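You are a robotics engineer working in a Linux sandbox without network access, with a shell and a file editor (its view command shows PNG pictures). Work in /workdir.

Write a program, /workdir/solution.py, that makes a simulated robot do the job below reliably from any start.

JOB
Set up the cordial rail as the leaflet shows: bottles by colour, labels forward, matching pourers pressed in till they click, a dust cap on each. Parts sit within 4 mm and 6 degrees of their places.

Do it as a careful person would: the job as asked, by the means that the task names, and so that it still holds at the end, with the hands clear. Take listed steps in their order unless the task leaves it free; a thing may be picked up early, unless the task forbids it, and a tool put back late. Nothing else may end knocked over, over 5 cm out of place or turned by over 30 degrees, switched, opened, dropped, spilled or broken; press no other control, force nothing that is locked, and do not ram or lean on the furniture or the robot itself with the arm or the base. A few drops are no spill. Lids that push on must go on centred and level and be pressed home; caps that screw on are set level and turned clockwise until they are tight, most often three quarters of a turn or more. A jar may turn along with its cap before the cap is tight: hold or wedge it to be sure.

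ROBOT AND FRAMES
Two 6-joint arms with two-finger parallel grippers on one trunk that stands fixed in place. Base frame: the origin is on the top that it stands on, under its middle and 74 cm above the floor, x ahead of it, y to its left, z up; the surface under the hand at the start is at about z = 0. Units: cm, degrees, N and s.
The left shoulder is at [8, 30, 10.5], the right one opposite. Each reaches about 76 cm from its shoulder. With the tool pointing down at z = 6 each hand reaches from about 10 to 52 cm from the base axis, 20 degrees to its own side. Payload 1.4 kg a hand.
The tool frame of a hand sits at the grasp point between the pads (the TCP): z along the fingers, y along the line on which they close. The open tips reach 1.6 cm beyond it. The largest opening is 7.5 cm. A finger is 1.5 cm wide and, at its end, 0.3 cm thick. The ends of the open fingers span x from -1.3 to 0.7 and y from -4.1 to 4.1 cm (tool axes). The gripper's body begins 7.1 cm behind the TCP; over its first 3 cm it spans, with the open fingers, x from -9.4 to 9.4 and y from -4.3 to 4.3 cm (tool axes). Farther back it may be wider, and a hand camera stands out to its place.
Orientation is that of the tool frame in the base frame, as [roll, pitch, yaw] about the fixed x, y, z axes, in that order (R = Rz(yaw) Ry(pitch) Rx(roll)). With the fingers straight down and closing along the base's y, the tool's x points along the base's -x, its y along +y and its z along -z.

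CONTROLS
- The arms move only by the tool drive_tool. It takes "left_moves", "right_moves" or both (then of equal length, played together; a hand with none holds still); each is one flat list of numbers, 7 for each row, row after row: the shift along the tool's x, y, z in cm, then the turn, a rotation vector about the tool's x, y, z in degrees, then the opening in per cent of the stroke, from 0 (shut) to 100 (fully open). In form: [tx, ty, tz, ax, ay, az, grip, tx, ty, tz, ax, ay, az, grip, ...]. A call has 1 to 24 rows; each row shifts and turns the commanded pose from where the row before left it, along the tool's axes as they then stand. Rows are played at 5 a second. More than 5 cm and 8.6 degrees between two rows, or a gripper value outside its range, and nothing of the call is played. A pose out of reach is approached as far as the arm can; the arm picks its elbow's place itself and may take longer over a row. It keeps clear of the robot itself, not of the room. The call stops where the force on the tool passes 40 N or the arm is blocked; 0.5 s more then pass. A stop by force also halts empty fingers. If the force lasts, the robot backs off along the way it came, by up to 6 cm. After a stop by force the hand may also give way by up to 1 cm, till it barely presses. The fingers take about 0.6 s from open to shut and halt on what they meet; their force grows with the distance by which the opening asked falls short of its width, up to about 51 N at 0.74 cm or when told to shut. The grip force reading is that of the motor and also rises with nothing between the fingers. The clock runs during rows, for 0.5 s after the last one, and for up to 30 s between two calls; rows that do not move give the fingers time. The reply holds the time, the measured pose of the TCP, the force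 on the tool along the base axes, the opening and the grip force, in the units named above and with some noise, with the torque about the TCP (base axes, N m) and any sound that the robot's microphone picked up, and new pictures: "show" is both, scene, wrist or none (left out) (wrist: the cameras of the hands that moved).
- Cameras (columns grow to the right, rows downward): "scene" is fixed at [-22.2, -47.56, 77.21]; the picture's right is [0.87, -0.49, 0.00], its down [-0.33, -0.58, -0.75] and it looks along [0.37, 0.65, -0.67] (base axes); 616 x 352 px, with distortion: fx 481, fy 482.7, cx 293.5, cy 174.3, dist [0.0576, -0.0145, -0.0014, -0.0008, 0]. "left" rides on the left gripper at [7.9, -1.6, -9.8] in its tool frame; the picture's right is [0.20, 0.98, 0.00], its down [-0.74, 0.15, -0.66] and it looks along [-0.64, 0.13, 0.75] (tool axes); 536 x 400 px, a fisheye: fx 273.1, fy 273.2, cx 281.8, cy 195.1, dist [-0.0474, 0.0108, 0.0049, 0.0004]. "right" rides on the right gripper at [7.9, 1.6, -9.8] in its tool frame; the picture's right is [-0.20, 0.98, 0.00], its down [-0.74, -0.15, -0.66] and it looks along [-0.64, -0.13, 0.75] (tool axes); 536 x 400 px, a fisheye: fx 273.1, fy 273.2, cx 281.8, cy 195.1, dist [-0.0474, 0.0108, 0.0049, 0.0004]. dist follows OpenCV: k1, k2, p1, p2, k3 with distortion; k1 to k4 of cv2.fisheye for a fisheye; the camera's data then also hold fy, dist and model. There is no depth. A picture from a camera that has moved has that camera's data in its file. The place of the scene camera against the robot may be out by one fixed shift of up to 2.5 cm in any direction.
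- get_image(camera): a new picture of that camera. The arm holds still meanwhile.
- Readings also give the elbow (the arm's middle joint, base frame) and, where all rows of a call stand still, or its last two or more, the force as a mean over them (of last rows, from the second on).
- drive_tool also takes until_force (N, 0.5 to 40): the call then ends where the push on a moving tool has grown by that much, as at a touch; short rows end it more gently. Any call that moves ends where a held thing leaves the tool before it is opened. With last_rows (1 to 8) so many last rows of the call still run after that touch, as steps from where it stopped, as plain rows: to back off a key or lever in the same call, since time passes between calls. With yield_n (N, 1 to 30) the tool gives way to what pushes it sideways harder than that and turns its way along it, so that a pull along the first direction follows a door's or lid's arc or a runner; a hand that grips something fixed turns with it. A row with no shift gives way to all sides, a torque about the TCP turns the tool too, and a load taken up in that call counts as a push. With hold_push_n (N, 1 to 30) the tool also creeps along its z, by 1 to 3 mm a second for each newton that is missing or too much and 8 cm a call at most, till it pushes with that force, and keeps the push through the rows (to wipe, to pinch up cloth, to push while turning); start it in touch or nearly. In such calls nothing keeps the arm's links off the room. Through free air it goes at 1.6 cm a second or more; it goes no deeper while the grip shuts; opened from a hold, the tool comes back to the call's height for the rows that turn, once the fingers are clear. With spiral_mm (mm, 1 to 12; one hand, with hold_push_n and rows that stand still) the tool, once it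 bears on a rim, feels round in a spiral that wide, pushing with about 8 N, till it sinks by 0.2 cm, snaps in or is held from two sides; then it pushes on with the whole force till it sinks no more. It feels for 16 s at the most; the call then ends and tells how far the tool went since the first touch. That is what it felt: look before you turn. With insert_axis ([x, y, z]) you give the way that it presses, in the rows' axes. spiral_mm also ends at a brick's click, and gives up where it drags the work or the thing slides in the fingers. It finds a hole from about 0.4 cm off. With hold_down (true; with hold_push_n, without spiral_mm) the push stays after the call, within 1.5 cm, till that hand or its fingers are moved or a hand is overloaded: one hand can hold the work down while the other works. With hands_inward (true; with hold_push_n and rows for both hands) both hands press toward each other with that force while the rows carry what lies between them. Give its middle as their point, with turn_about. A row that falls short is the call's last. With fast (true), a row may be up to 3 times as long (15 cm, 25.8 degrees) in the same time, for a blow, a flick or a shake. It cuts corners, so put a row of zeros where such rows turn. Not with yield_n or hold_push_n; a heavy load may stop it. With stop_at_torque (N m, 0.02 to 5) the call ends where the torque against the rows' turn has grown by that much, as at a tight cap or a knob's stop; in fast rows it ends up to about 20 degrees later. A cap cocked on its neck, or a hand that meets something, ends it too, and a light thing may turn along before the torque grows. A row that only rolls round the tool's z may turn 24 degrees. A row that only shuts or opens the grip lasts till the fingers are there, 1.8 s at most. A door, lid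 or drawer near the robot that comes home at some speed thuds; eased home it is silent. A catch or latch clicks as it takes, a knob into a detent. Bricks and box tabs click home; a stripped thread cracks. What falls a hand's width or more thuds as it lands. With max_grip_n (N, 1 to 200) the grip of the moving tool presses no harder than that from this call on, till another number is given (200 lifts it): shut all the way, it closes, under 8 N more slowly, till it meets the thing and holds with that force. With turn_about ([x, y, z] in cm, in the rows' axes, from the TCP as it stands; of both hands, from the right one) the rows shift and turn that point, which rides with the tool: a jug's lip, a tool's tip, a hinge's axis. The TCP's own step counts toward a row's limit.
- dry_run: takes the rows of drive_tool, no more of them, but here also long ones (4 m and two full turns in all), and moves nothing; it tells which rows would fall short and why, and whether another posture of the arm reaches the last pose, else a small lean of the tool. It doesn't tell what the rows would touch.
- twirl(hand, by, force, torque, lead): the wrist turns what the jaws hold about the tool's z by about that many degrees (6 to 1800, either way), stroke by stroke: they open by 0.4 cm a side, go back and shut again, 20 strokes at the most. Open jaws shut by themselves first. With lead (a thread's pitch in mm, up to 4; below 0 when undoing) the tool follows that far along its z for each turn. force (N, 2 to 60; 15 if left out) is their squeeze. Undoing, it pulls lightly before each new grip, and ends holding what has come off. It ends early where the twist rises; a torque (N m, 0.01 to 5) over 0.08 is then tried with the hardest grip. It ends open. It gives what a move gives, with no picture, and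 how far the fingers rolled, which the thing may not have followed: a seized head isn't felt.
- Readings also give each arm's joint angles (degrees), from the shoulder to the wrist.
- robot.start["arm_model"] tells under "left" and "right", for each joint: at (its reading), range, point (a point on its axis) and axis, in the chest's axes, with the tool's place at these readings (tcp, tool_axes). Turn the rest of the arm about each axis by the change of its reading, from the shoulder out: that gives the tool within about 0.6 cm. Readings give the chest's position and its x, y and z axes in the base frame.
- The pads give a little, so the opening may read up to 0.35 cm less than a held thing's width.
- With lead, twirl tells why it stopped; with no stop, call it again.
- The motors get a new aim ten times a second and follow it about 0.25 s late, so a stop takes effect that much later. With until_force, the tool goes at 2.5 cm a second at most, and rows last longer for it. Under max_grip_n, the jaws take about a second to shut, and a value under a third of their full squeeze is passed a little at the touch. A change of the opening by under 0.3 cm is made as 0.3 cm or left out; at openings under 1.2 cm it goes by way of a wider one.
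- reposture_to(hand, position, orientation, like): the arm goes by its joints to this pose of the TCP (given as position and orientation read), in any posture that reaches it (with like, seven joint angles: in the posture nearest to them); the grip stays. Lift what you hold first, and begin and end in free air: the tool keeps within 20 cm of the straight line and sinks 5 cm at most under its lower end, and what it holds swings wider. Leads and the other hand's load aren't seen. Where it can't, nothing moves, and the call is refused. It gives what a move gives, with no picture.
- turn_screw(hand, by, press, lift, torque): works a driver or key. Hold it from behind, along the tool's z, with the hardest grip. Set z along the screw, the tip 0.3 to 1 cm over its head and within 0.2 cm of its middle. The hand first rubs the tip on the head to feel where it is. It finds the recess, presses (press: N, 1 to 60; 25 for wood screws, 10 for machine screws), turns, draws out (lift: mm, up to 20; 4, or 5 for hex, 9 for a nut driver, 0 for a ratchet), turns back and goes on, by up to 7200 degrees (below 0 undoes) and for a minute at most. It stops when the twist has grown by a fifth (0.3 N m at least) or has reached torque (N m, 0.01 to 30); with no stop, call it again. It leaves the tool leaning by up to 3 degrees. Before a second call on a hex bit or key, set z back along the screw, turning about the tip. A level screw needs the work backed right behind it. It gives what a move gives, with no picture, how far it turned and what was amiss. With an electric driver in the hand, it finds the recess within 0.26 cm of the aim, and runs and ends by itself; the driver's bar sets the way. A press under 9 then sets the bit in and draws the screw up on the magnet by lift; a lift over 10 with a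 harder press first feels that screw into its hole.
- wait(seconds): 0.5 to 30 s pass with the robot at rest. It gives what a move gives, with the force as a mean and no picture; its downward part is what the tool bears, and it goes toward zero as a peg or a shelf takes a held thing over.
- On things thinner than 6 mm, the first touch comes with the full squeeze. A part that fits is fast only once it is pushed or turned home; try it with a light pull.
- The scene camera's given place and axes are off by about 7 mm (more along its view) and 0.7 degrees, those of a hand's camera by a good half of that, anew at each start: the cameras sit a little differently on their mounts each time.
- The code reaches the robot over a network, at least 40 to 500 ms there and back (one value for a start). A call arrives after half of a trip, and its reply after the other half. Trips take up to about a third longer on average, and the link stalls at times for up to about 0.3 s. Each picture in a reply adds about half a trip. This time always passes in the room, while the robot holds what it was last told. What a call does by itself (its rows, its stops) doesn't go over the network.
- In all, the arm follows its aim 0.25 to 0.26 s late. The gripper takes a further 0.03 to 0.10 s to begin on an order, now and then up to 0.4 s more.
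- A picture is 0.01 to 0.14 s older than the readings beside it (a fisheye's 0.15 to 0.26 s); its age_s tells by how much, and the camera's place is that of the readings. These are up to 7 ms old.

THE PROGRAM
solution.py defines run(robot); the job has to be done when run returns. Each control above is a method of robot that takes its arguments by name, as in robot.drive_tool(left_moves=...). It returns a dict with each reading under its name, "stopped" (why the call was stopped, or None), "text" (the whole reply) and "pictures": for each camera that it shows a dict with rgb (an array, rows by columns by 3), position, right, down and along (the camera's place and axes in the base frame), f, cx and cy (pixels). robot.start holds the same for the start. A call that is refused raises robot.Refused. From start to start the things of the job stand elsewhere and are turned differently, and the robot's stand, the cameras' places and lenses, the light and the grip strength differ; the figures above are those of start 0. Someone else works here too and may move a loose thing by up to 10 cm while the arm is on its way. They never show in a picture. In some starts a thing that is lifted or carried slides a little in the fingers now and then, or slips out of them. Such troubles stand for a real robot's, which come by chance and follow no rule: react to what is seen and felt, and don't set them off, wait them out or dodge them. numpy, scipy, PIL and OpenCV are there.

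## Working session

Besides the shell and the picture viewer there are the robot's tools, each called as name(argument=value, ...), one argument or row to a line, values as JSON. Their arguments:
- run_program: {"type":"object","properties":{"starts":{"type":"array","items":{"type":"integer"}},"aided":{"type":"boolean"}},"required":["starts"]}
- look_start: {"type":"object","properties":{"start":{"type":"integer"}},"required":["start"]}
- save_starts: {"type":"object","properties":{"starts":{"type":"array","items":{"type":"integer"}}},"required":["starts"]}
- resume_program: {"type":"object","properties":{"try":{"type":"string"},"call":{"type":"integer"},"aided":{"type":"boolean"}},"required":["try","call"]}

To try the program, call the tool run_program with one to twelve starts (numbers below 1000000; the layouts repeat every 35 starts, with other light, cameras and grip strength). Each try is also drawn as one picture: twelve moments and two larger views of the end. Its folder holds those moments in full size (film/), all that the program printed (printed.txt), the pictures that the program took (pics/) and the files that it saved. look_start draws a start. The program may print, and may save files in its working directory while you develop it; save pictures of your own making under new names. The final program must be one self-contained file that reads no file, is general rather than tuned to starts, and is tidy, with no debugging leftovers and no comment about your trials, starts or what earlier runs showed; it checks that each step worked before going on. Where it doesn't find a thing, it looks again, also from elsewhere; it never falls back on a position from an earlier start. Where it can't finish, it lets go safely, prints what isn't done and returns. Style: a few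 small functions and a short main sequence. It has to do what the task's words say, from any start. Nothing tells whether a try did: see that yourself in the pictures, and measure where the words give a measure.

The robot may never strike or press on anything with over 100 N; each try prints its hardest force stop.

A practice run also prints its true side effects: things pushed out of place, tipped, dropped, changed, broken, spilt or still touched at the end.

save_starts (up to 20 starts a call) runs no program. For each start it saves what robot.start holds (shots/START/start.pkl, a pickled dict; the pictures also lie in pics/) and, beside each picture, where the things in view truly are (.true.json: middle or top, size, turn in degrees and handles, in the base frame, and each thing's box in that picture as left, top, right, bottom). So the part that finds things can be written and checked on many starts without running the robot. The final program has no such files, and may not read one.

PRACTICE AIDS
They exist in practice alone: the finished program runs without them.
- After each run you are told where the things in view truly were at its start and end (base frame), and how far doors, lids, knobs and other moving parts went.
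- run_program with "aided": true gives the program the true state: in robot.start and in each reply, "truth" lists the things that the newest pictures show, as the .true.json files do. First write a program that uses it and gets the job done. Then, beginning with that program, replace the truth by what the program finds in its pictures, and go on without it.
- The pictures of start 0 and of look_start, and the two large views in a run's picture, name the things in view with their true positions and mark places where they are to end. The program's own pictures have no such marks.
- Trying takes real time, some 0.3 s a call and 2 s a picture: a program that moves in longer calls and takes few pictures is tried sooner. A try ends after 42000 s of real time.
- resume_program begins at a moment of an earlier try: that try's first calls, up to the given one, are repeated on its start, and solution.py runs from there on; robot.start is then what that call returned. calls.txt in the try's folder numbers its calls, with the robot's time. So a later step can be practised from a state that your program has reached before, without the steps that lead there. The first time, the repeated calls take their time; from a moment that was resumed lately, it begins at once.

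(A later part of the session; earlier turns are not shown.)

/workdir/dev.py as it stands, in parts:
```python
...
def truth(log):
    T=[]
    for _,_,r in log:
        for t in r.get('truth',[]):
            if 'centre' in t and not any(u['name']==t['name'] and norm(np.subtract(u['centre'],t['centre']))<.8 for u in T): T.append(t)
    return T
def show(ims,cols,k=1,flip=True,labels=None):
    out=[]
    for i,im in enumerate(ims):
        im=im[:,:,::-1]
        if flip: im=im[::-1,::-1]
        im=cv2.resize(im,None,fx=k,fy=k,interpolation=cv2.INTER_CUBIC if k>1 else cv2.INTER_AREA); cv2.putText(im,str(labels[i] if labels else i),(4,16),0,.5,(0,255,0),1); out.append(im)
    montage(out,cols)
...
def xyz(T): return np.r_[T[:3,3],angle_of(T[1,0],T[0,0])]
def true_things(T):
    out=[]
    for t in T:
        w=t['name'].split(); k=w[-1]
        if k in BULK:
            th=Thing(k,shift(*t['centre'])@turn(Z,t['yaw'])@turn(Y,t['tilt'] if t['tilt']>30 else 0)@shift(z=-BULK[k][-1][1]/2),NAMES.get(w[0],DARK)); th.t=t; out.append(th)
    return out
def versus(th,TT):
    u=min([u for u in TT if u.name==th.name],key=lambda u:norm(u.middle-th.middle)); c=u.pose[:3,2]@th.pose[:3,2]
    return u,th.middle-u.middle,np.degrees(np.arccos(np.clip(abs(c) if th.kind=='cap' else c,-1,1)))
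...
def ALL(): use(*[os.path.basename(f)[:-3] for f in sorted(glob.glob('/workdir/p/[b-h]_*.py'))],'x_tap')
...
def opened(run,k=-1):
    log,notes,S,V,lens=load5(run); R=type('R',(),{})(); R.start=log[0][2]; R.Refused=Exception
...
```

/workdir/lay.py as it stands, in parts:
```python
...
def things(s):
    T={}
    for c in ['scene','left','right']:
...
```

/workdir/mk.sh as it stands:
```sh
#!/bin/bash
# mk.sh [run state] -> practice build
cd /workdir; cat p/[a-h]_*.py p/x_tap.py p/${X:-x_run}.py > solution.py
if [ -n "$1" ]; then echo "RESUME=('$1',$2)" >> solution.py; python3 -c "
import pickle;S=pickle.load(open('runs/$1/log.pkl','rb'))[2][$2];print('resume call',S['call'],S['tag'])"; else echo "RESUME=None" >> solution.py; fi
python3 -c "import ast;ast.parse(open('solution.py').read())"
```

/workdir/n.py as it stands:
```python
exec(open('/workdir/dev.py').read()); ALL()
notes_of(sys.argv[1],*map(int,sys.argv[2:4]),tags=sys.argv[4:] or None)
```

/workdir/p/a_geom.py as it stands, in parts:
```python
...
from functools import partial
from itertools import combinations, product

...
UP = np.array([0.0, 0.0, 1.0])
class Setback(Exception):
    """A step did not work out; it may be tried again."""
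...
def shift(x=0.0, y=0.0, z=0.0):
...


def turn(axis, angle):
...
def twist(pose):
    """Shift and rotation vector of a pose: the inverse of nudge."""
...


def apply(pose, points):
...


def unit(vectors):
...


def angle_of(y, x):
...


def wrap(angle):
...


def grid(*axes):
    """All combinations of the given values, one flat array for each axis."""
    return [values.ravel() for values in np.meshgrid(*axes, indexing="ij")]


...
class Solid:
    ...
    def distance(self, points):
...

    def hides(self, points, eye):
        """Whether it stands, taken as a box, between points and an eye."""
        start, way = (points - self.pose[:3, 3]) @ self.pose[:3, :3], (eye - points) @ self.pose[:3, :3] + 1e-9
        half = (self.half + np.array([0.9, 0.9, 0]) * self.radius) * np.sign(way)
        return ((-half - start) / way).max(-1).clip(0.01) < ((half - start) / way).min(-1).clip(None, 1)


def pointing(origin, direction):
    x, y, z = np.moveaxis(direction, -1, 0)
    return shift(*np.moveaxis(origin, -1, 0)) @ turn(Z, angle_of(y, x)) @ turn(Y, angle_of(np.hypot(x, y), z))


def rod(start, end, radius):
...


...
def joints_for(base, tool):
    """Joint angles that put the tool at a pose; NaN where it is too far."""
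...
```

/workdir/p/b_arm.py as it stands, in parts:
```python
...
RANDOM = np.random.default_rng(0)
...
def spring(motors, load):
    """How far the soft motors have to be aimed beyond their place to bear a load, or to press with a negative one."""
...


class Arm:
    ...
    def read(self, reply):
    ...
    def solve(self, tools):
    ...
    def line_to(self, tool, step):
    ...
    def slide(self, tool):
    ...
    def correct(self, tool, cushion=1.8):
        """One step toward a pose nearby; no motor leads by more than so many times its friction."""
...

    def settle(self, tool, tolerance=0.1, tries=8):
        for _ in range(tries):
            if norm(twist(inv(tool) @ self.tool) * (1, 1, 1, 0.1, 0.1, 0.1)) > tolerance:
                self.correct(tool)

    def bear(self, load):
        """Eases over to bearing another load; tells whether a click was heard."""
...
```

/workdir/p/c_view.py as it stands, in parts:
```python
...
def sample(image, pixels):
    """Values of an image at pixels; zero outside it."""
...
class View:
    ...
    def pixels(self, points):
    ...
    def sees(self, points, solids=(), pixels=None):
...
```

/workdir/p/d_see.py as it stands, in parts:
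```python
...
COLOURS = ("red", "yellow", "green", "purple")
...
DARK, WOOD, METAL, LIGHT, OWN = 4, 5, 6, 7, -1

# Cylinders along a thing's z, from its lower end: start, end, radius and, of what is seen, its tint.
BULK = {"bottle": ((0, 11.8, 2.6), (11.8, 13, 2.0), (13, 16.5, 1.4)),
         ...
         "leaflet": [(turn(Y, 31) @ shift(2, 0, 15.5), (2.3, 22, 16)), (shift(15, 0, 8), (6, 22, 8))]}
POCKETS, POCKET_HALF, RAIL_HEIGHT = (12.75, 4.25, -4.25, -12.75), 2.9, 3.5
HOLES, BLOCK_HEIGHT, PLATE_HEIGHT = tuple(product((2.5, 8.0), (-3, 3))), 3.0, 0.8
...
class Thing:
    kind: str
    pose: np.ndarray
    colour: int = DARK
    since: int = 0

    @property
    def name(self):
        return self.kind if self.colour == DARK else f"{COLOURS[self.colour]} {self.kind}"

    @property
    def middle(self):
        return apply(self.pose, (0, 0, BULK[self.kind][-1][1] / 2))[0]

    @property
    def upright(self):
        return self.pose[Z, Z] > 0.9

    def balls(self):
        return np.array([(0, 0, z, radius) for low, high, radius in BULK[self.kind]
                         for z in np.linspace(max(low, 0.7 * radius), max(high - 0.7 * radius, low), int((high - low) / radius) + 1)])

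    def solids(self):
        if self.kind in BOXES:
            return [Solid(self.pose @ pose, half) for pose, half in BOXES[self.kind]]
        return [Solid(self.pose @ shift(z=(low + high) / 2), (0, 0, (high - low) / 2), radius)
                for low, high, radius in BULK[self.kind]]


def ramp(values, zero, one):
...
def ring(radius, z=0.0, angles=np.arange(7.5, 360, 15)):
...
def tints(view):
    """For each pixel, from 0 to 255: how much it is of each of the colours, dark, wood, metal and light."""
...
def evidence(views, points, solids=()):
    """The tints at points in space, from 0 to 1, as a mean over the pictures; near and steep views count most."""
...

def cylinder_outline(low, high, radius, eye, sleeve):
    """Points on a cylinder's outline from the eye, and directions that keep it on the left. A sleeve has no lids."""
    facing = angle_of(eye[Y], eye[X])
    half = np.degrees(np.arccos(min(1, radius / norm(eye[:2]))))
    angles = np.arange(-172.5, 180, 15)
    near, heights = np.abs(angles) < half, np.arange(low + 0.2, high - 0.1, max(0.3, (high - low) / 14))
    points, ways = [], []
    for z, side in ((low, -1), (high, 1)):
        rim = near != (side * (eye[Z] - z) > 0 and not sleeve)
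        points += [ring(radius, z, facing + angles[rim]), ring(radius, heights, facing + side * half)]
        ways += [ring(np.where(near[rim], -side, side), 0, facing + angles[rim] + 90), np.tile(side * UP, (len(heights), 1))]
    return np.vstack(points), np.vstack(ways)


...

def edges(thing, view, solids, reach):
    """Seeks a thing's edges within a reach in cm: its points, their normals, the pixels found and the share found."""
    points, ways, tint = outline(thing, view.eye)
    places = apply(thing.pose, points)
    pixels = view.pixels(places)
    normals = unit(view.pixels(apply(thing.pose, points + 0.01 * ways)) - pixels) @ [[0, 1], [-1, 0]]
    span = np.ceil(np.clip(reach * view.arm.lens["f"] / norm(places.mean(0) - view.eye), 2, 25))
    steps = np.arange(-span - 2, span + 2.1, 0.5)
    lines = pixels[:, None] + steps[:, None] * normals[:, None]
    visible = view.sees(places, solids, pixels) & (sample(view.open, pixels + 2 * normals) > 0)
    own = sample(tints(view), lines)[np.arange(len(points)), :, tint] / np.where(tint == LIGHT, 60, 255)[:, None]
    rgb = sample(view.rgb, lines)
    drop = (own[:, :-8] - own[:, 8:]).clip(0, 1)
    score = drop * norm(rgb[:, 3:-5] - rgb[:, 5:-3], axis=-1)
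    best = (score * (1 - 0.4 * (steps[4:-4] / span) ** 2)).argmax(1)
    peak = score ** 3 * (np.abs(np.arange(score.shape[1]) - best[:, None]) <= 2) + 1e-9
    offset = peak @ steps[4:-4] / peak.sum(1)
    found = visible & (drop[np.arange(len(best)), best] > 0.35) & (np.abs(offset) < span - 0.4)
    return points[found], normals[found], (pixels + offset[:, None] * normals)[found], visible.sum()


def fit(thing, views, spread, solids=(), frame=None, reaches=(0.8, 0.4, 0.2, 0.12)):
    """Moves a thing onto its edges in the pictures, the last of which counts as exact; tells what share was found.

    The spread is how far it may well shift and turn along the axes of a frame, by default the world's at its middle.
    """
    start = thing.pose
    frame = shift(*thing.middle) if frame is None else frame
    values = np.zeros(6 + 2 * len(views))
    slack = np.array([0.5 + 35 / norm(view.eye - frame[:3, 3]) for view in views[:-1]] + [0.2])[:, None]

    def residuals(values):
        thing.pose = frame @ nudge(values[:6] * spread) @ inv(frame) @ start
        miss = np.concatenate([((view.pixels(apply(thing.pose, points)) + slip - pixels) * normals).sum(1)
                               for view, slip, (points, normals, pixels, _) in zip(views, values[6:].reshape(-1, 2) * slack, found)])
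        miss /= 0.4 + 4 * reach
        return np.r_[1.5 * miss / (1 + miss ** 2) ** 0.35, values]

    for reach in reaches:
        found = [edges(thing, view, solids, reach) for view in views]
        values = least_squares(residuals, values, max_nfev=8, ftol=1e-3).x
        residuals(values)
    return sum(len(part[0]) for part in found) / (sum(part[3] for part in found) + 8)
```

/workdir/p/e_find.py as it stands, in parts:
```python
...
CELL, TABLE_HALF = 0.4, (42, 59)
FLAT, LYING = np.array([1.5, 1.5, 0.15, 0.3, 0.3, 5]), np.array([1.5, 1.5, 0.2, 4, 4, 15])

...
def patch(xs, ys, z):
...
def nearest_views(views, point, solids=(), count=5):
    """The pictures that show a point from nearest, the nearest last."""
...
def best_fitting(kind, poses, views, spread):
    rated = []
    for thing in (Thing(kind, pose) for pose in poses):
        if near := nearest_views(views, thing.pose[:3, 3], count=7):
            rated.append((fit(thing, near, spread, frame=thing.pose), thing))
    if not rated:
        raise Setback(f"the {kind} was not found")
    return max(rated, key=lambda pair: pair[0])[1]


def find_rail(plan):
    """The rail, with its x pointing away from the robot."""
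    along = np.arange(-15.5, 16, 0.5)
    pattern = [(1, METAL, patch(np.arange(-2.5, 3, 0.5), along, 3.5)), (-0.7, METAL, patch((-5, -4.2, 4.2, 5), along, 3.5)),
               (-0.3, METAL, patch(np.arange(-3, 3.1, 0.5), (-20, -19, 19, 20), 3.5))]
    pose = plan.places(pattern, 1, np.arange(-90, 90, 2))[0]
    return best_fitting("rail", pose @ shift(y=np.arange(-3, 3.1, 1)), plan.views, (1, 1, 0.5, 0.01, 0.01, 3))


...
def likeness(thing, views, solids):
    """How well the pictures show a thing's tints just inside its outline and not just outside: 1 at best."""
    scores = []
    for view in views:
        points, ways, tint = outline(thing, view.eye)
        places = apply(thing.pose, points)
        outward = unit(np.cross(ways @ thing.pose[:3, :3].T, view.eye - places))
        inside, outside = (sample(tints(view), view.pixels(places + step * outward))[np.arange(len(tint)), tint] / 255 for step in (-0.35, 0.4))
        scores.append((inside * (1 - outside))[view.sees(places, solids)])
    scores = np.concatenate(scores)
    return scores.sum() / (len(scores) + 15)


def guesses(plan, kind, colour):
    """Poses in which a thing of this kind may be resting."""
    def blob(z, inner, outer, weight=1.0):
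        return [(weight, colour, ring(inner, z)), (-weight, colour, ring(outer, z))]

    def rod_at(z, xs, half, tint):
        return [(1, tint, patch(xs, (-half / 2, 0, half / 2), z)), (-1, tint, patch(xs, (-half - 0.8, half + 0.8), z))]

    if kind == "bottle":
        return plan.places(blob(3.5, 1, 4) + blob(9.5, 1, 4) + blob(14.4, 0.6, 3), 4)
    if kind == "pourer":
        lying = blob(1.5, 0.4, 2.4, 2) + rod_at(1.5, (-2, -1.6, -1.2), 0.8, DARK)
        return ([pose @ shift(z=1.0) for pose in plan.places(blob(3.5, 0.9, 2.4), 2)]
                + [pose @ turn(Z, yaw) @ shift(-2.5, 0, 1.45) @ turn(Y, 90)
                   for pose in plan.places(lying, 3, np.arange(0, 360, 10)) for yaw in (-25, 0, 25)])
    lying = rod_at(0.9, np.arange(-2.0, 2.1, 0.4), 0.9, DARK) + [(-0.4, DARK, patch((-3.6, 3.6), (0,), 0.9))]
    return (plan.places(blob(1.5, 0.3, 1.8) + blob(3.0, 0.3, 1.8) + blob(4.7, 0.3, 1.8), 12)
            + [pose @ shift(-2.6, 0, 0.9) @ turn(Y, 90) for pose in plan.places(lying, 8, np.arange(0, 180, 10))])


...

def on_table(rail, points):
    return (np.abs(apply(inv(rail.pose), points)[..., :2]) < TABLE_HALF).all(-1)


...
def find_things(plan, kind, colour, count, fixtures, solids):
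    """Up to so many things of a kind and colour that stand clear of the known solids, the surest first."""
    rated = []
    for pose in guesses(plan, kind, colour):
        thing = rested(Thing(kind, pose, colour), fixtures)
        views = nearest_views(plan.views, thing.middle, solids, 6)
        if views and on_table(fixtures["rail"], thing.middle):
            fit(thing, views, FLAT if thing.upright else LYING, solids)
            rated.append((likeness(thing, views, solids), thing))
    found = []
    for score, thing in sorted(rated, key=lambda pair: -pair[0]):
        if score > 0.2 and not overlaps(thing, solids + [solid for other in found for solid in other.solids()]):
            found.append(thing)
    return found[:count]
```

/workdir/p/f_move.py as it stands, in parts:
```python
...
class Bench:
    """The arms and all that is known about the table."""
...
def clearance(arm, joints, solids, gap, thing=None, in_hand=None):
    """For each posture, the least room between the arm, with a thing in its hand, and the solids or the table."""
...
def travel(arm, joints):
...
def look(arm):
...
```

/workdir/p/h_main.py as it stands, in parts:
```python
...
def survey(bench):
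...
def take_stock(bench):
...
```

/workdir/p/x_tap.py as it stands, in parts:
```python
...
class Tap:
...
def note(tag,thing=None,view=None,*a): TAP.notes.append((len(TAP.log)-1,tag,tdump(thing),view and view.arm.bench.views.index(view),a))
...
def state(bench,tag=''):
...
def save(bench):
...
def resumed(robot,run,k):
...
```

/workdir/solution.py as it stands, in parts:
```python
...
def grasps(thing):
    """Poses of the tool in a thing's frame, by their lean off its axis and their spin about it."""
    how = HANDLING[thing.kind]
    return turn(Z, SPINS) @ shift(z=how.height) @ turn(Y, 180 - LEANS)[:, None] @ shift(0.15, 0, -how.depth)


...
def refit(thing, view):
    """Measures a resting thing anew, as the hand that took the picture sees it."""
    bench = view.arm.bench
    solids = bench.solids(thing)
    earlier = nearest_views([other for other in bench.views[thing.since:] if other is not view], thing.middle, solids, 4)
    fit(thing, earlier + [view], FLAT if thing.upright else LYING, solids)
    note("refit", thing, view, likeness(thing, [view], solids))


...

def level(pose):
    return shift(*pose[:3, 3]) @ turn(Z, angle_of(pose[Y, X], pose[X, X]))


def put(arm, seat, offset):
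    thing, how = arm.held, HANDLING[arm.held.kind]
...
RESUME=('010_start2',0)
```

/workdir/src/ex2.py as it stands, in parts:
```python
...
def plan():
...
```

View /workdir/tmp/m.png

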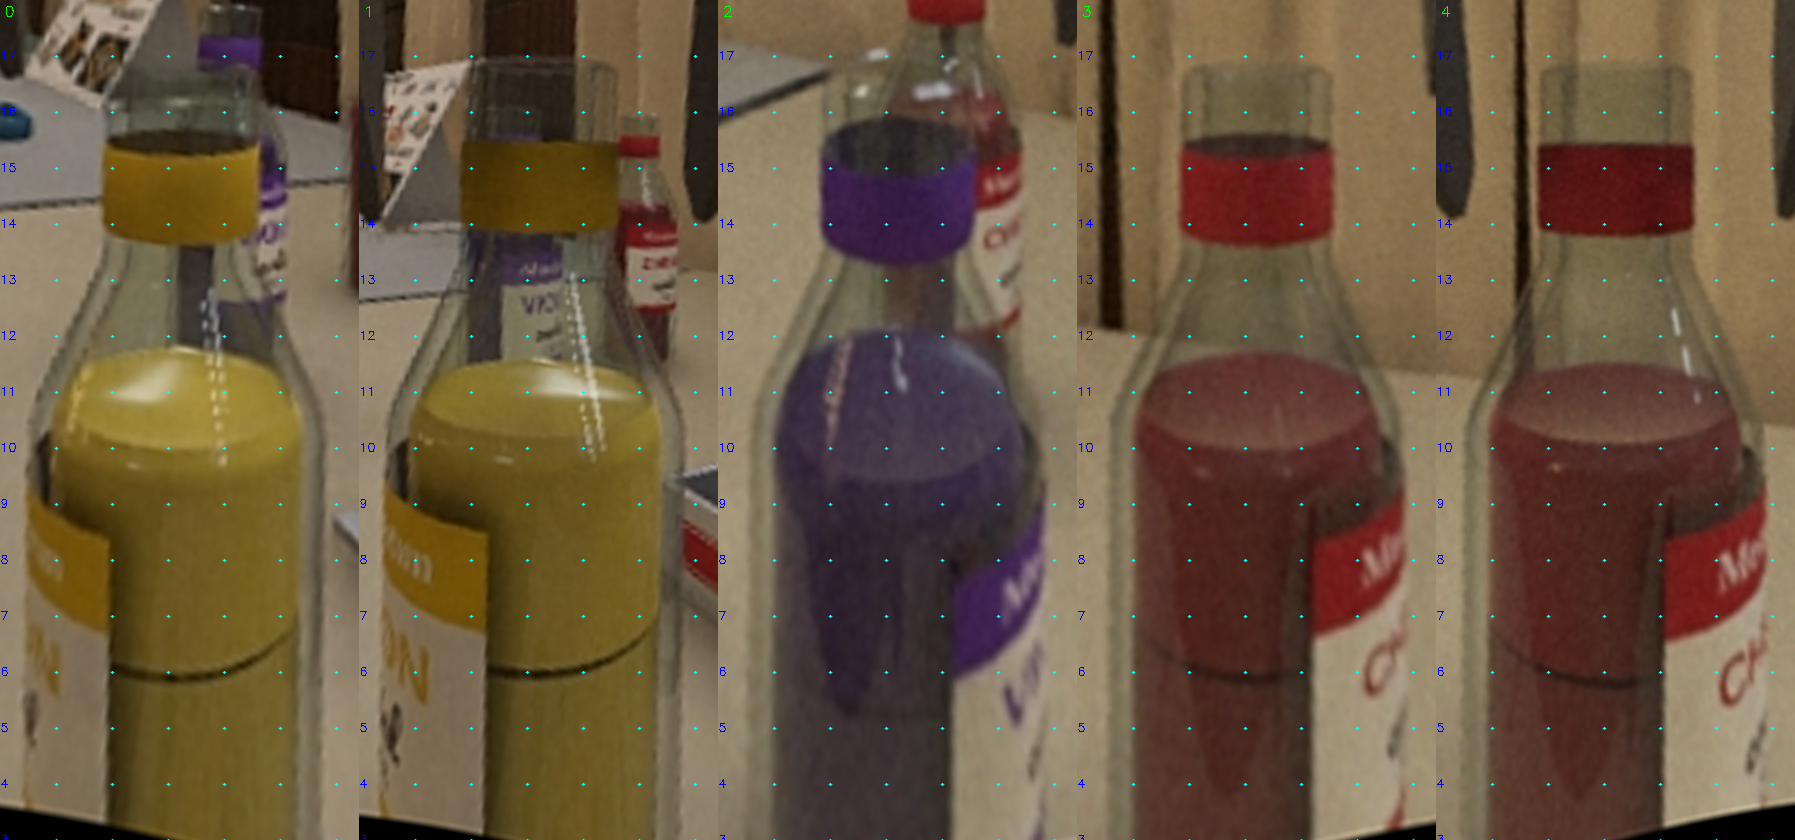

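```bash
cd /workdir
python3 - <<'E'
import lay,collections
print(collections.Counter((t['name'].split()[-1],t['tilt']) for s in range(35) for t in lay.things(s)))
s=open('/workdir/p/a_geom.py').read()
a=s.index('    def hides('); b=s.index('def pointing')
s=s[:a]+'''    def hides(self, points, eye):
        """Whether it stands between points and an eye."""
        start, way = (points - self.pose[:3, 3]) @ self.pose[:3, :3], (eye - points) @ self.pose[:3, :3] + 1e-9
        half = (self.half + np.array([1, 1, 0]) * self.radius) * np.sign(way)
        enter, leave = ((-half - start) / way).max(-1).clip(0.01), ((half - start) / way).min(-1).clip(None, 1)
        nearest = np.clip(-(start * way)[..., :2].sum(-1) / (way * way)[..., :2].sum(-1), enter, leave)
        return (enter < leave) & (norm((start + nearest[..., None] * way)[..., :2], axis=-1) < self.radius + norm(self.half[:2]))


'''+s[b:]
s=s.replace('''def grid(''','''def level(pose):
    return shift(*pose[:3, 3]) @ turn(Z, angle_of(pose[Y, X], pose[X, X]))


def grid(''')
open('/workdir/p/a_geom.py','w').write(s)

s=open('/workdir/p/d_see.py').read()
a=s.index('# Cylinders along'); b=s.index('BOXES =')
s=s[:a]+'''# Along a thing's z, from its lower end: cylinders (start, end, radius) that fill it, and profiles (z, radius) of one tint.
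BULK = {"bottle": ((0, 10.8, 2.6), (10.8, 12.6, 2.1), (12.6, 16.5, 1.4)),
        "pourer": ((0, 2, 0.88), (2, 3, 1.45), (3, 7.6, 0.5)),
        "cap": ((0, 5.2, 0.9),)}
LOOKS = {"bottle": ((OWN, ((13.65, 1.36), (15.15, 1.36))), (OWN, ((0.6, 0), (0.6, 2.22), (10, 2.22), (10.5, 2.05), (10.5, 0)))),
         "pourer": ((OWN, ((2, 0), (2, 1.45), (3, 1.45), (3, 0))), (DARK, ((0, 0), (0, 0.72), (0.4, 0.83), (2.3, 0.83)))),
         "cap": ((DARK, ((0, 0), (0, 0.9), (4.9, 0.9), (5.2, 0.6), (5.2, 0))),)}
LABEL_RADIUS, LABEL_HALF, LABEL_HEIGHTS = 2.63, 77.0, np.linspace(3.8, 7.6, 12)
'''+s[b:]
s=s.replace("POCKETS, POCKET_HALF, RAIL_HEIGHT = (12.75, 4.25, -4.25, -12.75), 2.9, 3.5","POCKETS, POCKET_HALF, POCKET_FLOOR, RAIL_HEIGHT = (12.75, 4.25, -4.25, -12.75), 2.9, 0.5, 3.5\nTAGS = shift(-3.25, np.array(POCKETS), 1.9) @ turn(Y, -90)")
s=s.replace("    since: int = 0\n","    since: int = 0\n    lost: bool = False\n    tags: tuple = ()\n")
a=s.index('def cylinder_outline'); b=s.index('def edges(')
s=s[:a]+'''def lathe_outline(profile, eye):
    """Points round what an eye sees of a turned surface, and directions that keep it on the left."""
    facing, angles, profile = angle_of(eye[Y], eye[X]), np.arange(-172.5, 180, 15), np.array(profile, float)
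    rises, flares = np.diff(profile, axis=0).T
    grazing = (profile[:-1, 1] + flares * (eye[Z] - profile[:-1, 0]) / (rises + 1e-9)) / norm(eye[:2])
    halves = np.r_[0, np.degrees(np.arccos(grazing.clip(-1, 1))), 0]
    points, ways = [], []
    for (z, radius), below, above in zip(profile, halves, halves[1:]):
        rim = angles[((np.abs(angles) < below) != (np.abs(angles) < above)) & (radius > 0)] + facing
        points.append(ring(radius, z, rim))
        ways.append(ring(np.sign(above - below), 0, rim + 90))
    for (low, high, half), side in product(zip(profile, profile[1:], halves[1:]), (-1, 1)):
        start, end = (ring(radius, z, facing + side * half) for z, radius in (low, high))
        count = min(14, round(norm(end - start) / 0.3)) * (0 < half < 180)
        points.append(np.linspace(start, end, 2 * count + 1)[1::2])
        ways.append(np.tile(side * unit(end - start), (count, 1)))
    return np.vstack(points), np.vstack(ways)


def frame_outline(pose, half_x, half_y):
    """Points round a rectangle, and directions that keep it on the left."""
    sides = turn(Z, np.arange(0, 360, 90))
    points = np.vstack(apply(sides, [(1, y, 0) for y in np.linspace(-0.7, 0.7, 5)])) * (half_x, half_y, 0)
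    return apply(pose, points), np.repeat((pose @ sides)[:, :3, Y], 5, 0)


def rail_outline(rail):
    parts = [(*frame_outline(pose, 0.8, 2), colour) for pose, colour in zip(TAGS, rail.tags)]
    for y, (half, side) in product(POCKETS, ((POCKET_HALF, -1), (POCKET_HALF + 0.3, 1))):
        points, ways = frame_outline(shift(0, y, RAIL_HEIGHT), half, half)
        parts.append((points, side * ways, LIGHT))
    return parts


def outline(thing, eye):
    """Points on the edges of a thing in its own frame, the edges' directions and the tint on their left."""
    eye = apply(inv(thing.pose), eye)[0]
    parts = [(*lathe_outline(profile, eye), thing.colour if tint == OWN else tint) for tint, profile in LOOKS.get(thing.kind, ())]
    if thing.kind == "rail":
        parts = rail_outline(thing)
    elif thing.kind == "holder":
        parts = [(ring(0.97, BLOCK_HEIGHT) + (x, y, 0), np.cross(ring(1), UP), LIGHT) for x, y in HOLES]
    elif thing.kind == "bottle":
        parts += [(ring(LABEL_RADIUS, LABEL_HEIGHTS, side * LABEL_HALF), np.tile(side * UP, (len(LABEL_HEIGHTS), 1)), LIGHT)
                  for side in (-1, 1) if abs(wrap(angle_of(eye[Y], eye[X]) - side * LABEL_HALF)) < 50]
    points, ways, tint = zip(*parts)
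    points, ways, tint = np.vstack(points), np.vstack(ways), np.repeat(tint, [len(part) for part in points])
    shown = ~(rod(2.05 * UP, 2.95 * UP, 1.4).hides(points, eye) & (thing.kind == "pourer"))
    return points[shown], ways[shown], tint[shown]


def find_label(bottle, views, solids):
    """Turns a bottle about its axis so that its x is the middle of the side where the cordial does not show."""
    angles, votes = np.arange(0, 360, 3), 0
    points = apply(bottle.pose, ring(LABEL_RADIUS, LABEL_HEIGHTS[:, None], angles))
    for view in views:
        sight = view.eye - points
        square = ramp((unit(sight) * (ring(1, 0, angles) @ bottle.pose[:3, :3].T)).sum(-1), 0.5, 0.75)
        cordial = sample(tints(view), view.pixels(points))[..., [bottle.colour, DARK]].max(-1) / 255
        votes = votes + ((0.5 - cordial) * square * view.sees(points, solids) / (sight ** 2).sum(-1)).sum(0)
    off = np.abs(wrap(angles[:, None] - angles))
    bottle.pose = bottle.pose @ turn(Z, angles[((ramp(off, LABEL_HALF + 4, LABEL_HALF - 4) - off / 3000) @ votes).argmax()])


'''+s[b:]
s=s.replace('''    return sum(len(part[0]) for part in found) / (sum(part[3] for part in found) + 8)''','''    return np.array([len(points) / (visible + 4) for points, _, _, visible in found])''')
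s=s.replace("tells what share was found.","tells what share each shows.")
open('/workdir/p/d_see.py','w').write(s)

s=open('/workdir/p/e_find.py').read()
s=s.replace("rated.append((fit(thing, near, spread, frame=thing.pose), thing))","rated.append((fit(thing, near, spread, frame=thing.pose).mean(), thing))")
s=s.replace('''    return best_fitting("rail", pose @ shift(y=np.arange(-3, 3.1, 1)), plan.views, (1, 1, 0.5, 0.01, 0.01, 3))
''','''    rail = best_fitting("rail", pose @ shift(y=np.arange(-3, 3.1, 1)), plan.views, FLAT)
    shown = evidence(plan.views, apply(rail.pose @ TAGS, patch((-0.5, 0, 0.5), (-1, 0, 1), 0))).mean(1)
    rail.tags = max(permutations(range(len(COLOURS))), key=lambda order: shown[range(len(TAGS)), order].sum())
    return rail
''')
s=s.replace("np.array([1.5, 1.5, 0.15, 0.3, 0.3, 5])","np.array([1.5, 1.5, 0.15, 0.01, 0.01, 5])")
s=s.replace('''            fit(thing, views, FLAT if thing.upright else LYING, solids)
''','''            if kind == "bottle":
                find_label(thing, views, solids)
            fit(thing, views, FLAT if thing.upright else LYING, solids)
''')
s=s.replace("        scores.append((inside * (1 - outside))[view.sees(places, solids)])","        scores.append((inside * (1 - outside))[view.sees(places, solids) & (tint != LIGHT)])")
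open('/workdir/p/e_find.py','w').write(s)
s=open('/workdir/p/a_geom.py').read().replace("combinations, product","combinations, permutations, product"); open('/workdir/p/a_geom.py','w').write(s)
s=open('/workdir/p/b_arm.py').read()
s=s.replace('''    def settle(self, tool, tolerance=0.1, tries=8):
        for _ in range(tries):
            if norm(twist(inv(tool) @ self.tool) * (1, 1, 1, 0.1, 0.1, 0.1)) > tolerance:
                self.correct(tool)
''','''    def settle(self, tool, tolerance=0.1, tries=8):
        for _ in range(tries):
            miss = np.r_[(self.tool - tool)[:3, 3] * (1, 1, 0.5), 0.08 * twist(inv(tool) @ self.tool)[3:]]
            if norm(miss) > tolerance:
                self.correct(tool)
''')
open('/workdir/p/b_arm.py','w').write(s)
E
cat > p/g_handle.py <<'E'


# ---------------------------------------------------------------- choosing a grasp

@dataclass
class Grip:
    """How a thing is held: a height on its axis meets a point (x, z) of the pads."""
    height: float
    pad: tuple
    width: float
    opening: float
    force: float
    lift: float
    least_lean: float = 0.0
    weight: float = 0.0


GRIPS = {"bottle": Grip(height=8.8, pad=(-0.3, 0.5), width=5.2, opening=7.0, force=40, lift=5.0, least_lean=30, weight=3.0),
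         "pourer": Grip(height=4.3, pad=(-0.15, 0.8), width=0.9, opening=2.6, force=40, lift=4.0),
         "cap": Grip(height=3.7, pad=(-0.15, 0.95), width=1.8, opening=3.6, force=14, lift=6.0),
         "collar": Grip(height=3.4, pad=(0.25, 1.6), width=0.9, opening=3.0, force=6, lift=0.0)}
LEANS, SPINS = np.arange(0, 111, 10), np.arange(0, 360, 10)
BACK, PRESS_FORCE = shift(z=-5.5), 33


@dataclass(eq=False)
class Place:
    """Where a thing is let go: in or on a seat whose rim it passes so far above, or else on the table."""
    offset: np.ndarray
    seat: Thing = None
    entry: float = 0.0

    @property
    def pose(self):
        return level(self.seat.pose @ self.offset) if self.seat else self.offset


def holds(grip):
    """Poses of the tool in a thing's frame, by their lean off its axis and their spin about it."""
    return turn(Z, SPINS) @ shift(z=grip.height) @ turn(Y, 180 - LEANS)[:, None] @ shift(-grip.pad[0], 0, -grip.pad[1])


def awkwardness(arm, thing, grip, tools):
    """How bad each pose of the tool is for taking a thing up or setting it down; infinite if it can't be done."""
    there, back, above = (joints_for(arm.base, stage) for stage in (tools, tools @ BACK, shift(z=grip.lift) @ tools))
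    leeway = np.min([arm.leeway(joints) for joints in (there, back, above)], 0)
    usable = (leeway > 2) & (np.abs(tools[..., Z, Y]) < 0.45) & (np.abs(there - back).max(-1) < 40)
    solids = arm.bench.solids(thing)
    room = np.min([clearance(arm, joints[usable], solids, gap) - spare for joints, gap, spare in (
        (there, grip.opening, 0), (0.65 * there + 0.35 * back, grip.opening, 0), (back, grip.opening, 0.6), (above, grip.width, 0.6))], 0)
    cost = np.full(usable.shape, np.inf)
    cost[usable] = np.where(room > -0.25, 1.2 / (room.clip(-0.25) + 0.4), np.inf) + 6 / leeway[usable]
    return cost + 4 * tools[..., Z, Y] ** 2 + np.nan_to_num((there[..., 4] / 70) ** 2 + (there[..., 5] / 150) ** 2)


def hold_costs(bench, thing, pose):
    """The awkwardness of holding a thing at a pose, by arm, lean and spin."""
    grip = GRIPS[thing.kind]
    lean_costs = np.where(LEANS < grip.least_lean, np.inf, ((LEANS - 30) / (30 if thing.kind == "bottle" else 80)) ** 2)
    return np.array([awkwardness(arm, thing, grip, pose @ holds(grip)) for arm in bench.arms]) + lean_costs[:, None]


def label_costs(thing, spins):
    """The cost of setting a thing down turned away from where its label belongs."""
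    return (thing.kind == "bottle") * (wrap(spins) != 0) * (3 + np.abs(wrap(spins)) / 40)


def spare_places(bench, thing, count):
    """Free places on the table: a bottle stands there, a pourer lies and a cap does either."""
    radius, places, solids = max(part[2] for part in BULK[thing.kind]), [], bench.solids(thing)
    for x, y, yaw, chance in RANDOM.uniform((8, -70, 0, 0), (50, 70, 360, 1), (1500, 4)):
        point = np.array([x, y, 1])
        if on_table(bench.fixtures["rail"], point, 8) and all(solid.distance(point) > 6.5 for solid in solids):
            standing = thing.kind == "bottle" or (thing.kind == "cap" and chance < 0.5)
            places.append(Place(shift(x, y) @ turn(Z, yaw) @ (np.eye(4) if standing else shift(-3, 0, radius) @ turn(Y, 90))))
        if len(places) == count:
            break
    return places


def plan_move(bench, thing, place):
    """The cost, arm, hold and place for the next move of a thing: to its place, or to where it can be taken anew."""
    take, give = hold_costs(bench, thing, thing.pose), hold_costs(bench, thing, place.pose)
    label_unseen = (thing.kind == "bottle") * (np.abs(np.abs(wrap(SPINS + 180)) - LABEL_HALF) > 45)
    options = [(take + label_unseen + (give[:, :, None] + label_costs(thing, SPINS - SPINS[:, None])).min(-1), place)]
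    for spare in spare_places(bench, thing, 70) if options[0][0].min() > take.min() + 7 else ():
        rest = hold_costs(bench, thing, spare.pose).min(-1, keepdims=True)
        options.append((take + rest + (rest + give).min() + 4, spare))
    costs, place = min(options, key=lambda option: option[0].min())
    arm, lean, spin = np.unravel_index(costs.argmin(), costs.shape)
    return costs.min(), bench.arms[arm], holds(GRIPS[thing.kind])[lean, spin], place


def plan_press(bench, pourer):
    """The arm and hold that press on a pourer's collar with the least strain on the wrist."""
    grip, costs = GRIPS["collar"], []
    tools = level(pourer.pose) @ holds(grip)
    for arm in bench.arms:
        joints = joints_for(arm.base, tools)
        strain = np.nan_to_num(spring(joints - arm.offsets, -PRESS_FORCE))
        costs.append(awkwardness(arm, pourer, grip, tools) + ((strain / 8) ** 2).sum(-1) + (2 - arm.leeway(joints + strain)).clip(0))
    if np.isinf(costs).all():
        raise Setback(f"no hand gets at the {pourer.name}")
    arm, lean, spin = np.unravel_index(np.argmin(costs), np.shape(costs))
    return bench.arms[arm], holds(grip)[lean, spin]


# ---------------------------------------------------------------- taking, giving and pressing

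IN_HAND, LOOSE = np.array([0.4, 0.05, 0.4, 1, 3, 1]), np.array([1, 1, 0.5, 3, 3, 5])


def refit(thing, view, spread=None):
    """Measures a resting thing anew, as the hand that took the picture sees it."""
    bench = view.arm.bench
    solids = bench.solids(thing)
    views = nearest_views([other for other in bench.views[thing.since:] if other is not view], thing.middle, solids, 4) + [view]
    if thing.kind == "bottle":
        find_label(thing, views, solids)
    shares = fit(thing, views, (FLAT if thing.upright else LYING) if spread is None else spread, solids)
    note("refit", thing, view, shares, likeness(thing, [view], solids))


def refit_held(arm, view):
    solids = arm.bench.solids(arm.held)
    if arm.held.kind == "bottle":
        find_label(arm.held, [view], solids)
        fit(arm.held, [view], (0.3, 0.3, 0.3, 1, 1, 8), solids, arm.held.pose @ shift(z=8))
    shares = fit(arm.held, [view], IN_HAND, solids, arm.tool)
    arm.in_hand = inv(arm.tool) @ arm.held.pose
    note("held", arm.held, view, shares, likeness(arm.held, [view], solids))


def reach_for(arm, thing, grip, hold, spread=None):
    """Brings the open fingers round a thing, measuring it twice on the way."""
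    planned, point = (level(thing.pose) if thing.upright else thing.pose) @ hold, apply(thing.pose, grip.height * UP)[0]

    def tool():
        return shift(*apply(thing.pose, grip.height * UP)[0] - point) @ planned

    arm.grip(grip.opening)
    travel(arm, arm.solve(tool() @ BACK))
    refit(thing, look(arm), spread)
    arm.settle(tool() @ BACK, 0.2)
    arm.slide(tool() @ shift(z=-1))
    refit(thing, look(arm), spread)
    for step in arm.line_to(tool(), 0.4):
        arm.correct(step)
    arm.settle(tool(), tries=4)


def pick(arm, thing, hold):
    grip = GRIPS[thing.kind]
    reach_for(arm, thing, grip, hold)
    arm.grip(0, grip.force)
    note("gripped", thing, None, arm.gap)
    thing.since = len(arm.bench.views)
    if abs(arm.gap - grip.width) > 0.5:
        raise Setback(f"the {thing.name} is not between the fingers")
    in_hand = inv(arm.tool) @ thing.pose
    arm.held, arm.in_hand = thing, shift(y=-apply(in_hand, grip.height * UP)[0, Y]) @ in_hand
    arm.bear(grip.weight)
    arm.slide(shift(z=grip.lift) @ arm.tool)
    refit_held(arm, look(arm))


def put(arm, place):
    thing, grip = arm.held, GRIPS[arm.held.kind]
    costs = awkwardness(arm, thing, grip, place.pose @ turn(Z, SPINS) @ inv(arm.in_hand)) + label_costs(thing, SPINS)
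    if np.isinf(costs).all():
        raise Setback(f"the {thing.name} cannot be set down as it is held")

    def over(height):
        return shift(z=height) @ place.pose @ turn(Z, SPINS[costs.argmin()]) @ inv(arm.in_hand)

    def measure():
        view = look(arm)
        refit_held(arm, view)
        if place.seat:
            refit(place.seat, view)

    travel(arm, arm.solve(over(grip.lift)))
    for height in (place.entry + 1.0, place.entry + 0.5):
        measure()
        for step in arm.line_to(over(height), 0.6):
            arm.correct(step)
        arm.settle(over(height), 0.15)
    arm.correct(over(place.entry + 0.2))
    arm.settle(over(place.entry + 0.15), 0.08)
    note("down", thing, look(arm), (thing.pose - place.pose)[:3, 3], arm.lead)
    for step in arm.line_to(over(0), 0.3):
        arm.correct(step, cushion=1.15)
        note("step", None, None, (arm.tool - step)[:3, 3], arm.lead)
        if (arm.tool - step)[Z, 3] > 0.7:
            break
    measure()
    note("down", thing, None, (thing.pose - place.pose)[:3, 3], arm.lead)
    if norm((thing.pose - place.pose)[:3, 3]) > 0.8:
        raise Setback(f"the {thing.name} does not go in")


def let_go(arm, thing, grip):
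    arm.bear(0)
    arm.held = None
    arm.grip(grip.opening)
    thing.since = len(arm.bench.views)
    refit(thing, look(arm), LOOSE)
    arm.slide(arm.tool @ BACK)
    refit(thing, look(arm), LOOSE)


def press(bench, pourer):
    arm, hold = plan_press(bench, pourer)
    grip = GRIPS["collar"]
    reach_for(arm, pourer, grip, hold, LOOSE)
    arm.grip(1.5)
    for step in arm.line_to(shift(z=-0.5) @ arm.tool, 0.3):
        arm.correct(step, cushion=1.15)
    start = arm.tool
    for force in (1, 2, *range(3, PRESS_FORCE + 1, 3)):
        clicked = arm.bear(-force)
        note("press", pourer, look(arm) if force % 9 == 0 or clicked else None, force, clicked, (arm.tool - start)[:3, 3], arm.aim - arm.motors)
        if clicked:
            break
    let_go(arm, pourer, grip)
E
cat > p/x_run.py <<'E'
def run(robot):
    robot=Tap(robot); bench=resumed(robot,*RESUME) if RESUME else Bench(robot)
    try:
        if not RESUME: survey(bench)
        bench.things=[]; take_stock(bench); state(bench,'stock')
        get=lambda k,c:[t for t in bench.things if t.kind==k and t.colour==c and (k!='cap' or t.middle[2]<9)][0]
        rail=bench.fixtures['rail']; print(rail.tags)
        for k,c in [('bottle',1),('bottle',3),('bottle',2),('bottle',0),('pourer',0),('cap',0),('pourer',2),('cap',2),('pourer',1),('pourer',3)]:
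            thing=get(k,DARK if k=='cap' else c)
            goal={'bottle':Place(shift(0,POCKETS[c],.5)@turn(Z,180),rail,3),'pourer':Place(shift(z=15.5),get('bottle',c),1),'cap':Place(shift(z=3),get('pourer',c),4.6)}[k]
            for _ in range(2):
                cost,arm,hold,place=plan_move(bench,thing,goal); print(thing.name,round(cost,1),arm.name,round(np.degrees(np.arccos(-hold[2,2]))),place is goal)
                if cost==np.inf: break
                pick(arm,thing,hold); state(bench,'picked'); put(arm,place); let_go(arm,thing,GRIPS[k]); state(bench,'put')
                if place is goal:
                    if k=='pourer': press(bench,thing); state(bench,'pressed')
                    break
    except Exception: print(traceback.format_exc()[-500:])
    finally: state(bench,'end'); save(bench)
E
./mk.sh 010_start2 0
cat > tmp/off.py <<'E'
exec(open('dev.py').read()); ALL()
B,log,notes=opened('010_start2',0); B.things=[]; take_stock(B); TT=true_things(truth(log)); rail=B.fixtures['rail']; print(xyz(rail.pose),rail.tags)
for t in B.things: u,e,a=versus(t,TT); print(t.name,e,round(wrap(xyz(t.pose)[3]-u.t['yaw'])))
get=lambda k,c:[t for t in B.things if t.kind==k and t.colour==c][0]
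for k,c in [('bottle',1),('bottle',3),('bottle',2),('bottle',0),('pourer',0),('cap',0),('pourer',2),('pourer',1),('pourer',3)]:
    thing=get(k,DARK if k=='cap' else c); t=time.time()
    goal={'bottle':Place(shift(0,POCKETS[c],.5)@turn(Z,180),rail,3),'pourer':Place(shift(z=15.5),get('bottle',c),1),'cap':Place(shift(z=3),get('pourer',c),4.6)}[k]
    cost,arm,hold,place=plan_move(B,thing,goal); print(thing.name,round(cost,1),arm.name,round(np.degrees(np.arccos(-hold[2,2]))),place is goal,time.time()-t); thing.pose=goal.pose
    if k=='pourer': a,h=plan_press(B,thing); q=a.solve(thing.pose@h); print(a.name,np.degrees(np.arccos(-h[2,2])),q,spring(q,-33))
refit(rail,B.views[3]); print(TAP.notes[-1][4],xyz(rail.pose))
E
sed -i 's/return apply(self.pose, (0, 0, BULK\[self.kind\]\[-1\]\[1\] \/ 2))\[0\]/return apply(self.pose, (0, 0, BULK[self.kind][-1][1] \/ 2 if self.kind in BULK else 3))[0]/' p/d_see.py; ./mk.sh 010_start2 0; OMP_NUM_THREADS=1 python3 tmp/off.py
```

```text
Counter({('bottle', 0): 140, ('cap', 0): 127, ('pourer', 90): 97, ('pourer', 0): 42, ('holder', 0): 35, ('leaflet', 0): 33, ('cap', 89): 10, ('tray', 0): 2})
resume call 74 stock
resume call 74 stock
[36.    4.92 -0.22  0.11] (0, 1, 2, 3)
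red bottle [-0.11 -0.07  0.1 ] -83
yellow bottle [-0.04 -0.01  0.34] -100
green bottle [0.07 0.14 0.27] -78
purple bottle [0.24 0.12 0.14] -83
red pourer [0.04 0.08 0.02] 87
yellow pourer [ 0.12  0.14 -0.11] 76
green pourer [ 0.07 -0.07 -0.09] -13
purple pourer [ 0.01  0.03 -0.09] 41
cap [ 0.08 -0.04 -0.19] -9
cap [ 0.04 -0.09  0.01] -85
cap [0.05 0.04 0.09] 91
cap [ 0.13  0.05 -0.03] 92
yellow bottle 0.9 right 30 True 0.07560420036315918
purple bottle 1.3 left 30 True 0.09368729591369629
green bottle 6.8 left 30 True 0.07360076904296875
red bottle 1.3 left 30 True 0.0569460391998291
red pourer 1.5 left 50 True 0.09173893928527832
left 29.999999999999993 [-18.29  -1.7   91.07  62.41  10.61  18.93] [ 0.    7.4   7.59 14.51 -2.75  0.  ]Traceback (most recent call last):
  File "/workdir/tmp/off.py", line 8, in <module>
    cost,arm,hold,place=plan_move(B,thing,goal); print(thing.name,round(cost,1),arm.name,round(np.degrees(np.arccos(-hold[2,2]))),place is goal,time.time()-t); thing.pose=goal.pose
                        ~~~~~~~~~^^^^^^^^^^^^^^
  File "p/g_handle.py", line 86, in plan_move
    for spare in spare_places(bench, thing, 70) if options[0][0].min() > take.min() + 7 else ():
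                 ~~~~~~~~~~~~^^^^^^^^^^^^^^^^^^
  File "p/g_handle.py", line 73, in spare_places
    if on_table(bench.fixtures["rail"], point, 8) and all(solid.distance(point) > 6.5 for solid in solids):
       ~~~~~~~~^^^^^^^^^^^^^^^^^^^^^^^^^^^^^^^^^^
TypeError: on_table() takes 2 positional arguments but 3 were given
```

```bash
cd /workdir && python3 - <<'E'
s=open('p/e_find.py').read()
s=s.replace("def on_table(rail, points):","def on_table(rail, point, margin=0.0):").replace("(np.abs(apply(inv(rail.pose), points)[..., :2]) < TABLE_HALF).all(-1)","(np.abs(apply(inv(rail.pose), point)[0, :2]) + margin < TABLE_HALF).all()")
open('p/e_find.py','w').write(s)
E
sed -i 's/2.63, 77.0,/2.63, 68.5,/' p/d_see.py; ./mk.sh 010_start2 0; OMP_NUM_THREADS=1 python3 tmp/off.py | tail -n +18
```

```text
resume call 74 stock
red pourer 1.5 left 50 True 0.10125064849853516
left 29.999999999999993 [-18.29  -1.7   91.07  62.41  10.61  18.93] [ 0.    7.4   7.59 14.51 -2.75  0.  ]
cap 6.6 right 30 False 2.080397367477417
green pourer 3.4 right 80 True 0.07155275344848633
left 29.999999999999993 [-42.01  18.52  67.87  63.84   3.93   6.83] [ 0.    9.59  7.61 15.35 -1.01  0.  ]
yellow pourer inf left 0 True 0.06629514694213867
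left 29.999999999999993 [-31.01   6.74  82.29  62.33   9.31  16.5 ] [ 0.    8.34  7.61 14.74 -2.41  0.  ]
purple pourer 3.2 right 80 True 0.06745576858520508
right 29.999999999999993 [ 32.33   8.14  78.14  72.51 -21.73 -43.67] [ 0.    7.91  7.03 10.76  5.86  0.  ]
(array([0.54, 0.7 , 0.78, 0.57, 0.89]), np.float32(0.53511584)) [36.17  4.87 -0.09 -0.  ]
```

```bash
cd /workdir && python3 - <<'E'
s=open('p/g_handle.py').read()
s=s.replace("np.arange(0, 111, 10)","np.arange(-130, 131, 10)")
s=s.replace("np.where(LEANS < grip.least_lean, np.inf, ((LEANS - 30) /","np.where(np.abs(LEANS) < grip.least_lean, np.inf, ((np.abs(LEANS) - 30) /")
s=s.replace("    label_unseen =","    give[:, (LEANS < 0) | (LEANS > 110)] = np.inf\n    label_unseen =")
open('p/g_handle.py','w').write(s)
E
./mk.sh 010_start2 0; OMP_NUM_THREADS=1 python3 tmp/off.py | tail -n +18
```

```text
resume call 74 stock
red pourer 1.5 left 50 True 0.13063335418701172
left 29.999999999999993 [-18.29  -1.7   91.07  62.41  10.61  18.93] [ 0.    7.4   7.59 14.51 -2.75  0.  ]
cap 6.6 right 30 False 2.780843734741211
green pourer 3.4 right 80 True 0.07072710990905762
left 29.999999999999993 [-42.01  18.52  67.87  63.84   3.93   6.83] [ 0.    9.59  7.61 15.35 -1.01  0.  ]
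yellow pourer 10.6 right 70 False 1.8325543403625488
left 29.999999999999993 [-31.01   6.74  82.29  62.33   9.31  16.5 ] [ 0.    8.34  7.61 14.74 -2.41  0.  ]
purple pourer 3.2 right 80 True 0.07262682914733887
right 29.999999999999993 [ 32.33   8.14  78.14  72.51 -21.73 -43.67] [ 0.    7.91  7.03 10.76  5.86  0.  ]
(array([0.54, 0.7 , 0.78, 0.57, 0.89]), np.float32(0.53511584)) [36.17  4.87 -0.09 -0.  ]
```

resume_program(
  try="010_start2",
  call=74,
  aided=true,
)

```text
start 2: the program ran to its end; ended at 340 s after 102 calls; force stops 0; side effects: cordial violet is still touched; picture: runs/012_start2/film.png
truly, at the start (base frame, cm): cherry cordial bottle middle [47.6, 41.9, 8.3], turned 17.0 degrees; black dust cap middle [23.9, -22.4, 3.4], turned -92.0 degrees; lemon cordial bottle middle [22.6, 11.3, 8.3], turned -112.0 degrees; black dust cap middle [43.7, -36.0, 2.6], turned 9.0 degrees; mint cordial bottle middle [19.7, 35.7, 8.3], turned -81.0 degrees; black dust cap middle [20.3, -21.8, 3.4], turned -80.0 degrees; violet cordial bottle middle [34.2, 34.7, 8.3], turned 32.0 degrees; black dust cap middle [20.3, -35.1, 2.6], turned 85.0 degrees; red pourer middle [29.9, -22.6, 4.8], turned -92.0 degrees; yellow pourer middle [36.1, -16.6, 1.5], turned -135.0 degrees; green pourer middle [32.7, -33.6, 1.5], turned -12.0 degrees; purple pourer middle [42.1, -26.8, 1.5], turned -18.0 degrees; pourer holder middle [27.3, -25.5, 1.5], turned -92.0 degrees; leaflet middle [60.1, -1.5, 13.3], turned -84.0 degrees
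truly, at the end (base frame, cm): cherry cordial bottle middle [47.6, 41.9, 8.3], turned 17.0 degrees; black dust cap middle [23.9, -22.4, 3.4], turned -92.0 degrees; lemon cordial bottle middle [36.2, 9.1, 8.8], turned -91.0 degrees; black dust cap middle [43.7, -36.0, 2.6], turned 9.0 degrees; mint cordial bottle middle [19.7, 35.7, 8.3], turned -81.0 degrees; black dust cap middle [20.3, -21.8, 3.4], turned -80.0 degrees; violet cordial bottle middle [36.1, -7.2, 11.6], turned -91.0 degrees; black dust cap middle [20.3, -35.1, 2.6], turned 85.0 degrees; red pourer middle [29.9, -22.6, 4.8], turned -92.0 degrees; yellow pourer middle [36.1, -16.6, 1.5], turned -135.0 degrees; green pourer middle [32.7, -33.6, 1.5], turned -12.0 degrees; pourer holder middle [27.3, -25.5, 1.5], turned -92.0 degrees; leaflet middle [60.1, -1.5, 13.3], turned -84.0 degrees
(0, 1, 2, 3)
yellow bottle 0.8 right 30 True
purple bottle 1.2 left 30 True
Traceback (most recent call last):
  File "solution.py", line 1343, in run
    pick(arm,thing,hold); state(bench,'picked'); put(arm,place); let_go(arm,thing,GRIPS[k]); state(bench,'put')
                                                 ~~~^^^^^^^^^^^
  File "solution.py", line 1211, in put
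    raise Setback(f"the {thing.name} does not go in")
<run_path>.Setback: the purple bottle does not go in
```

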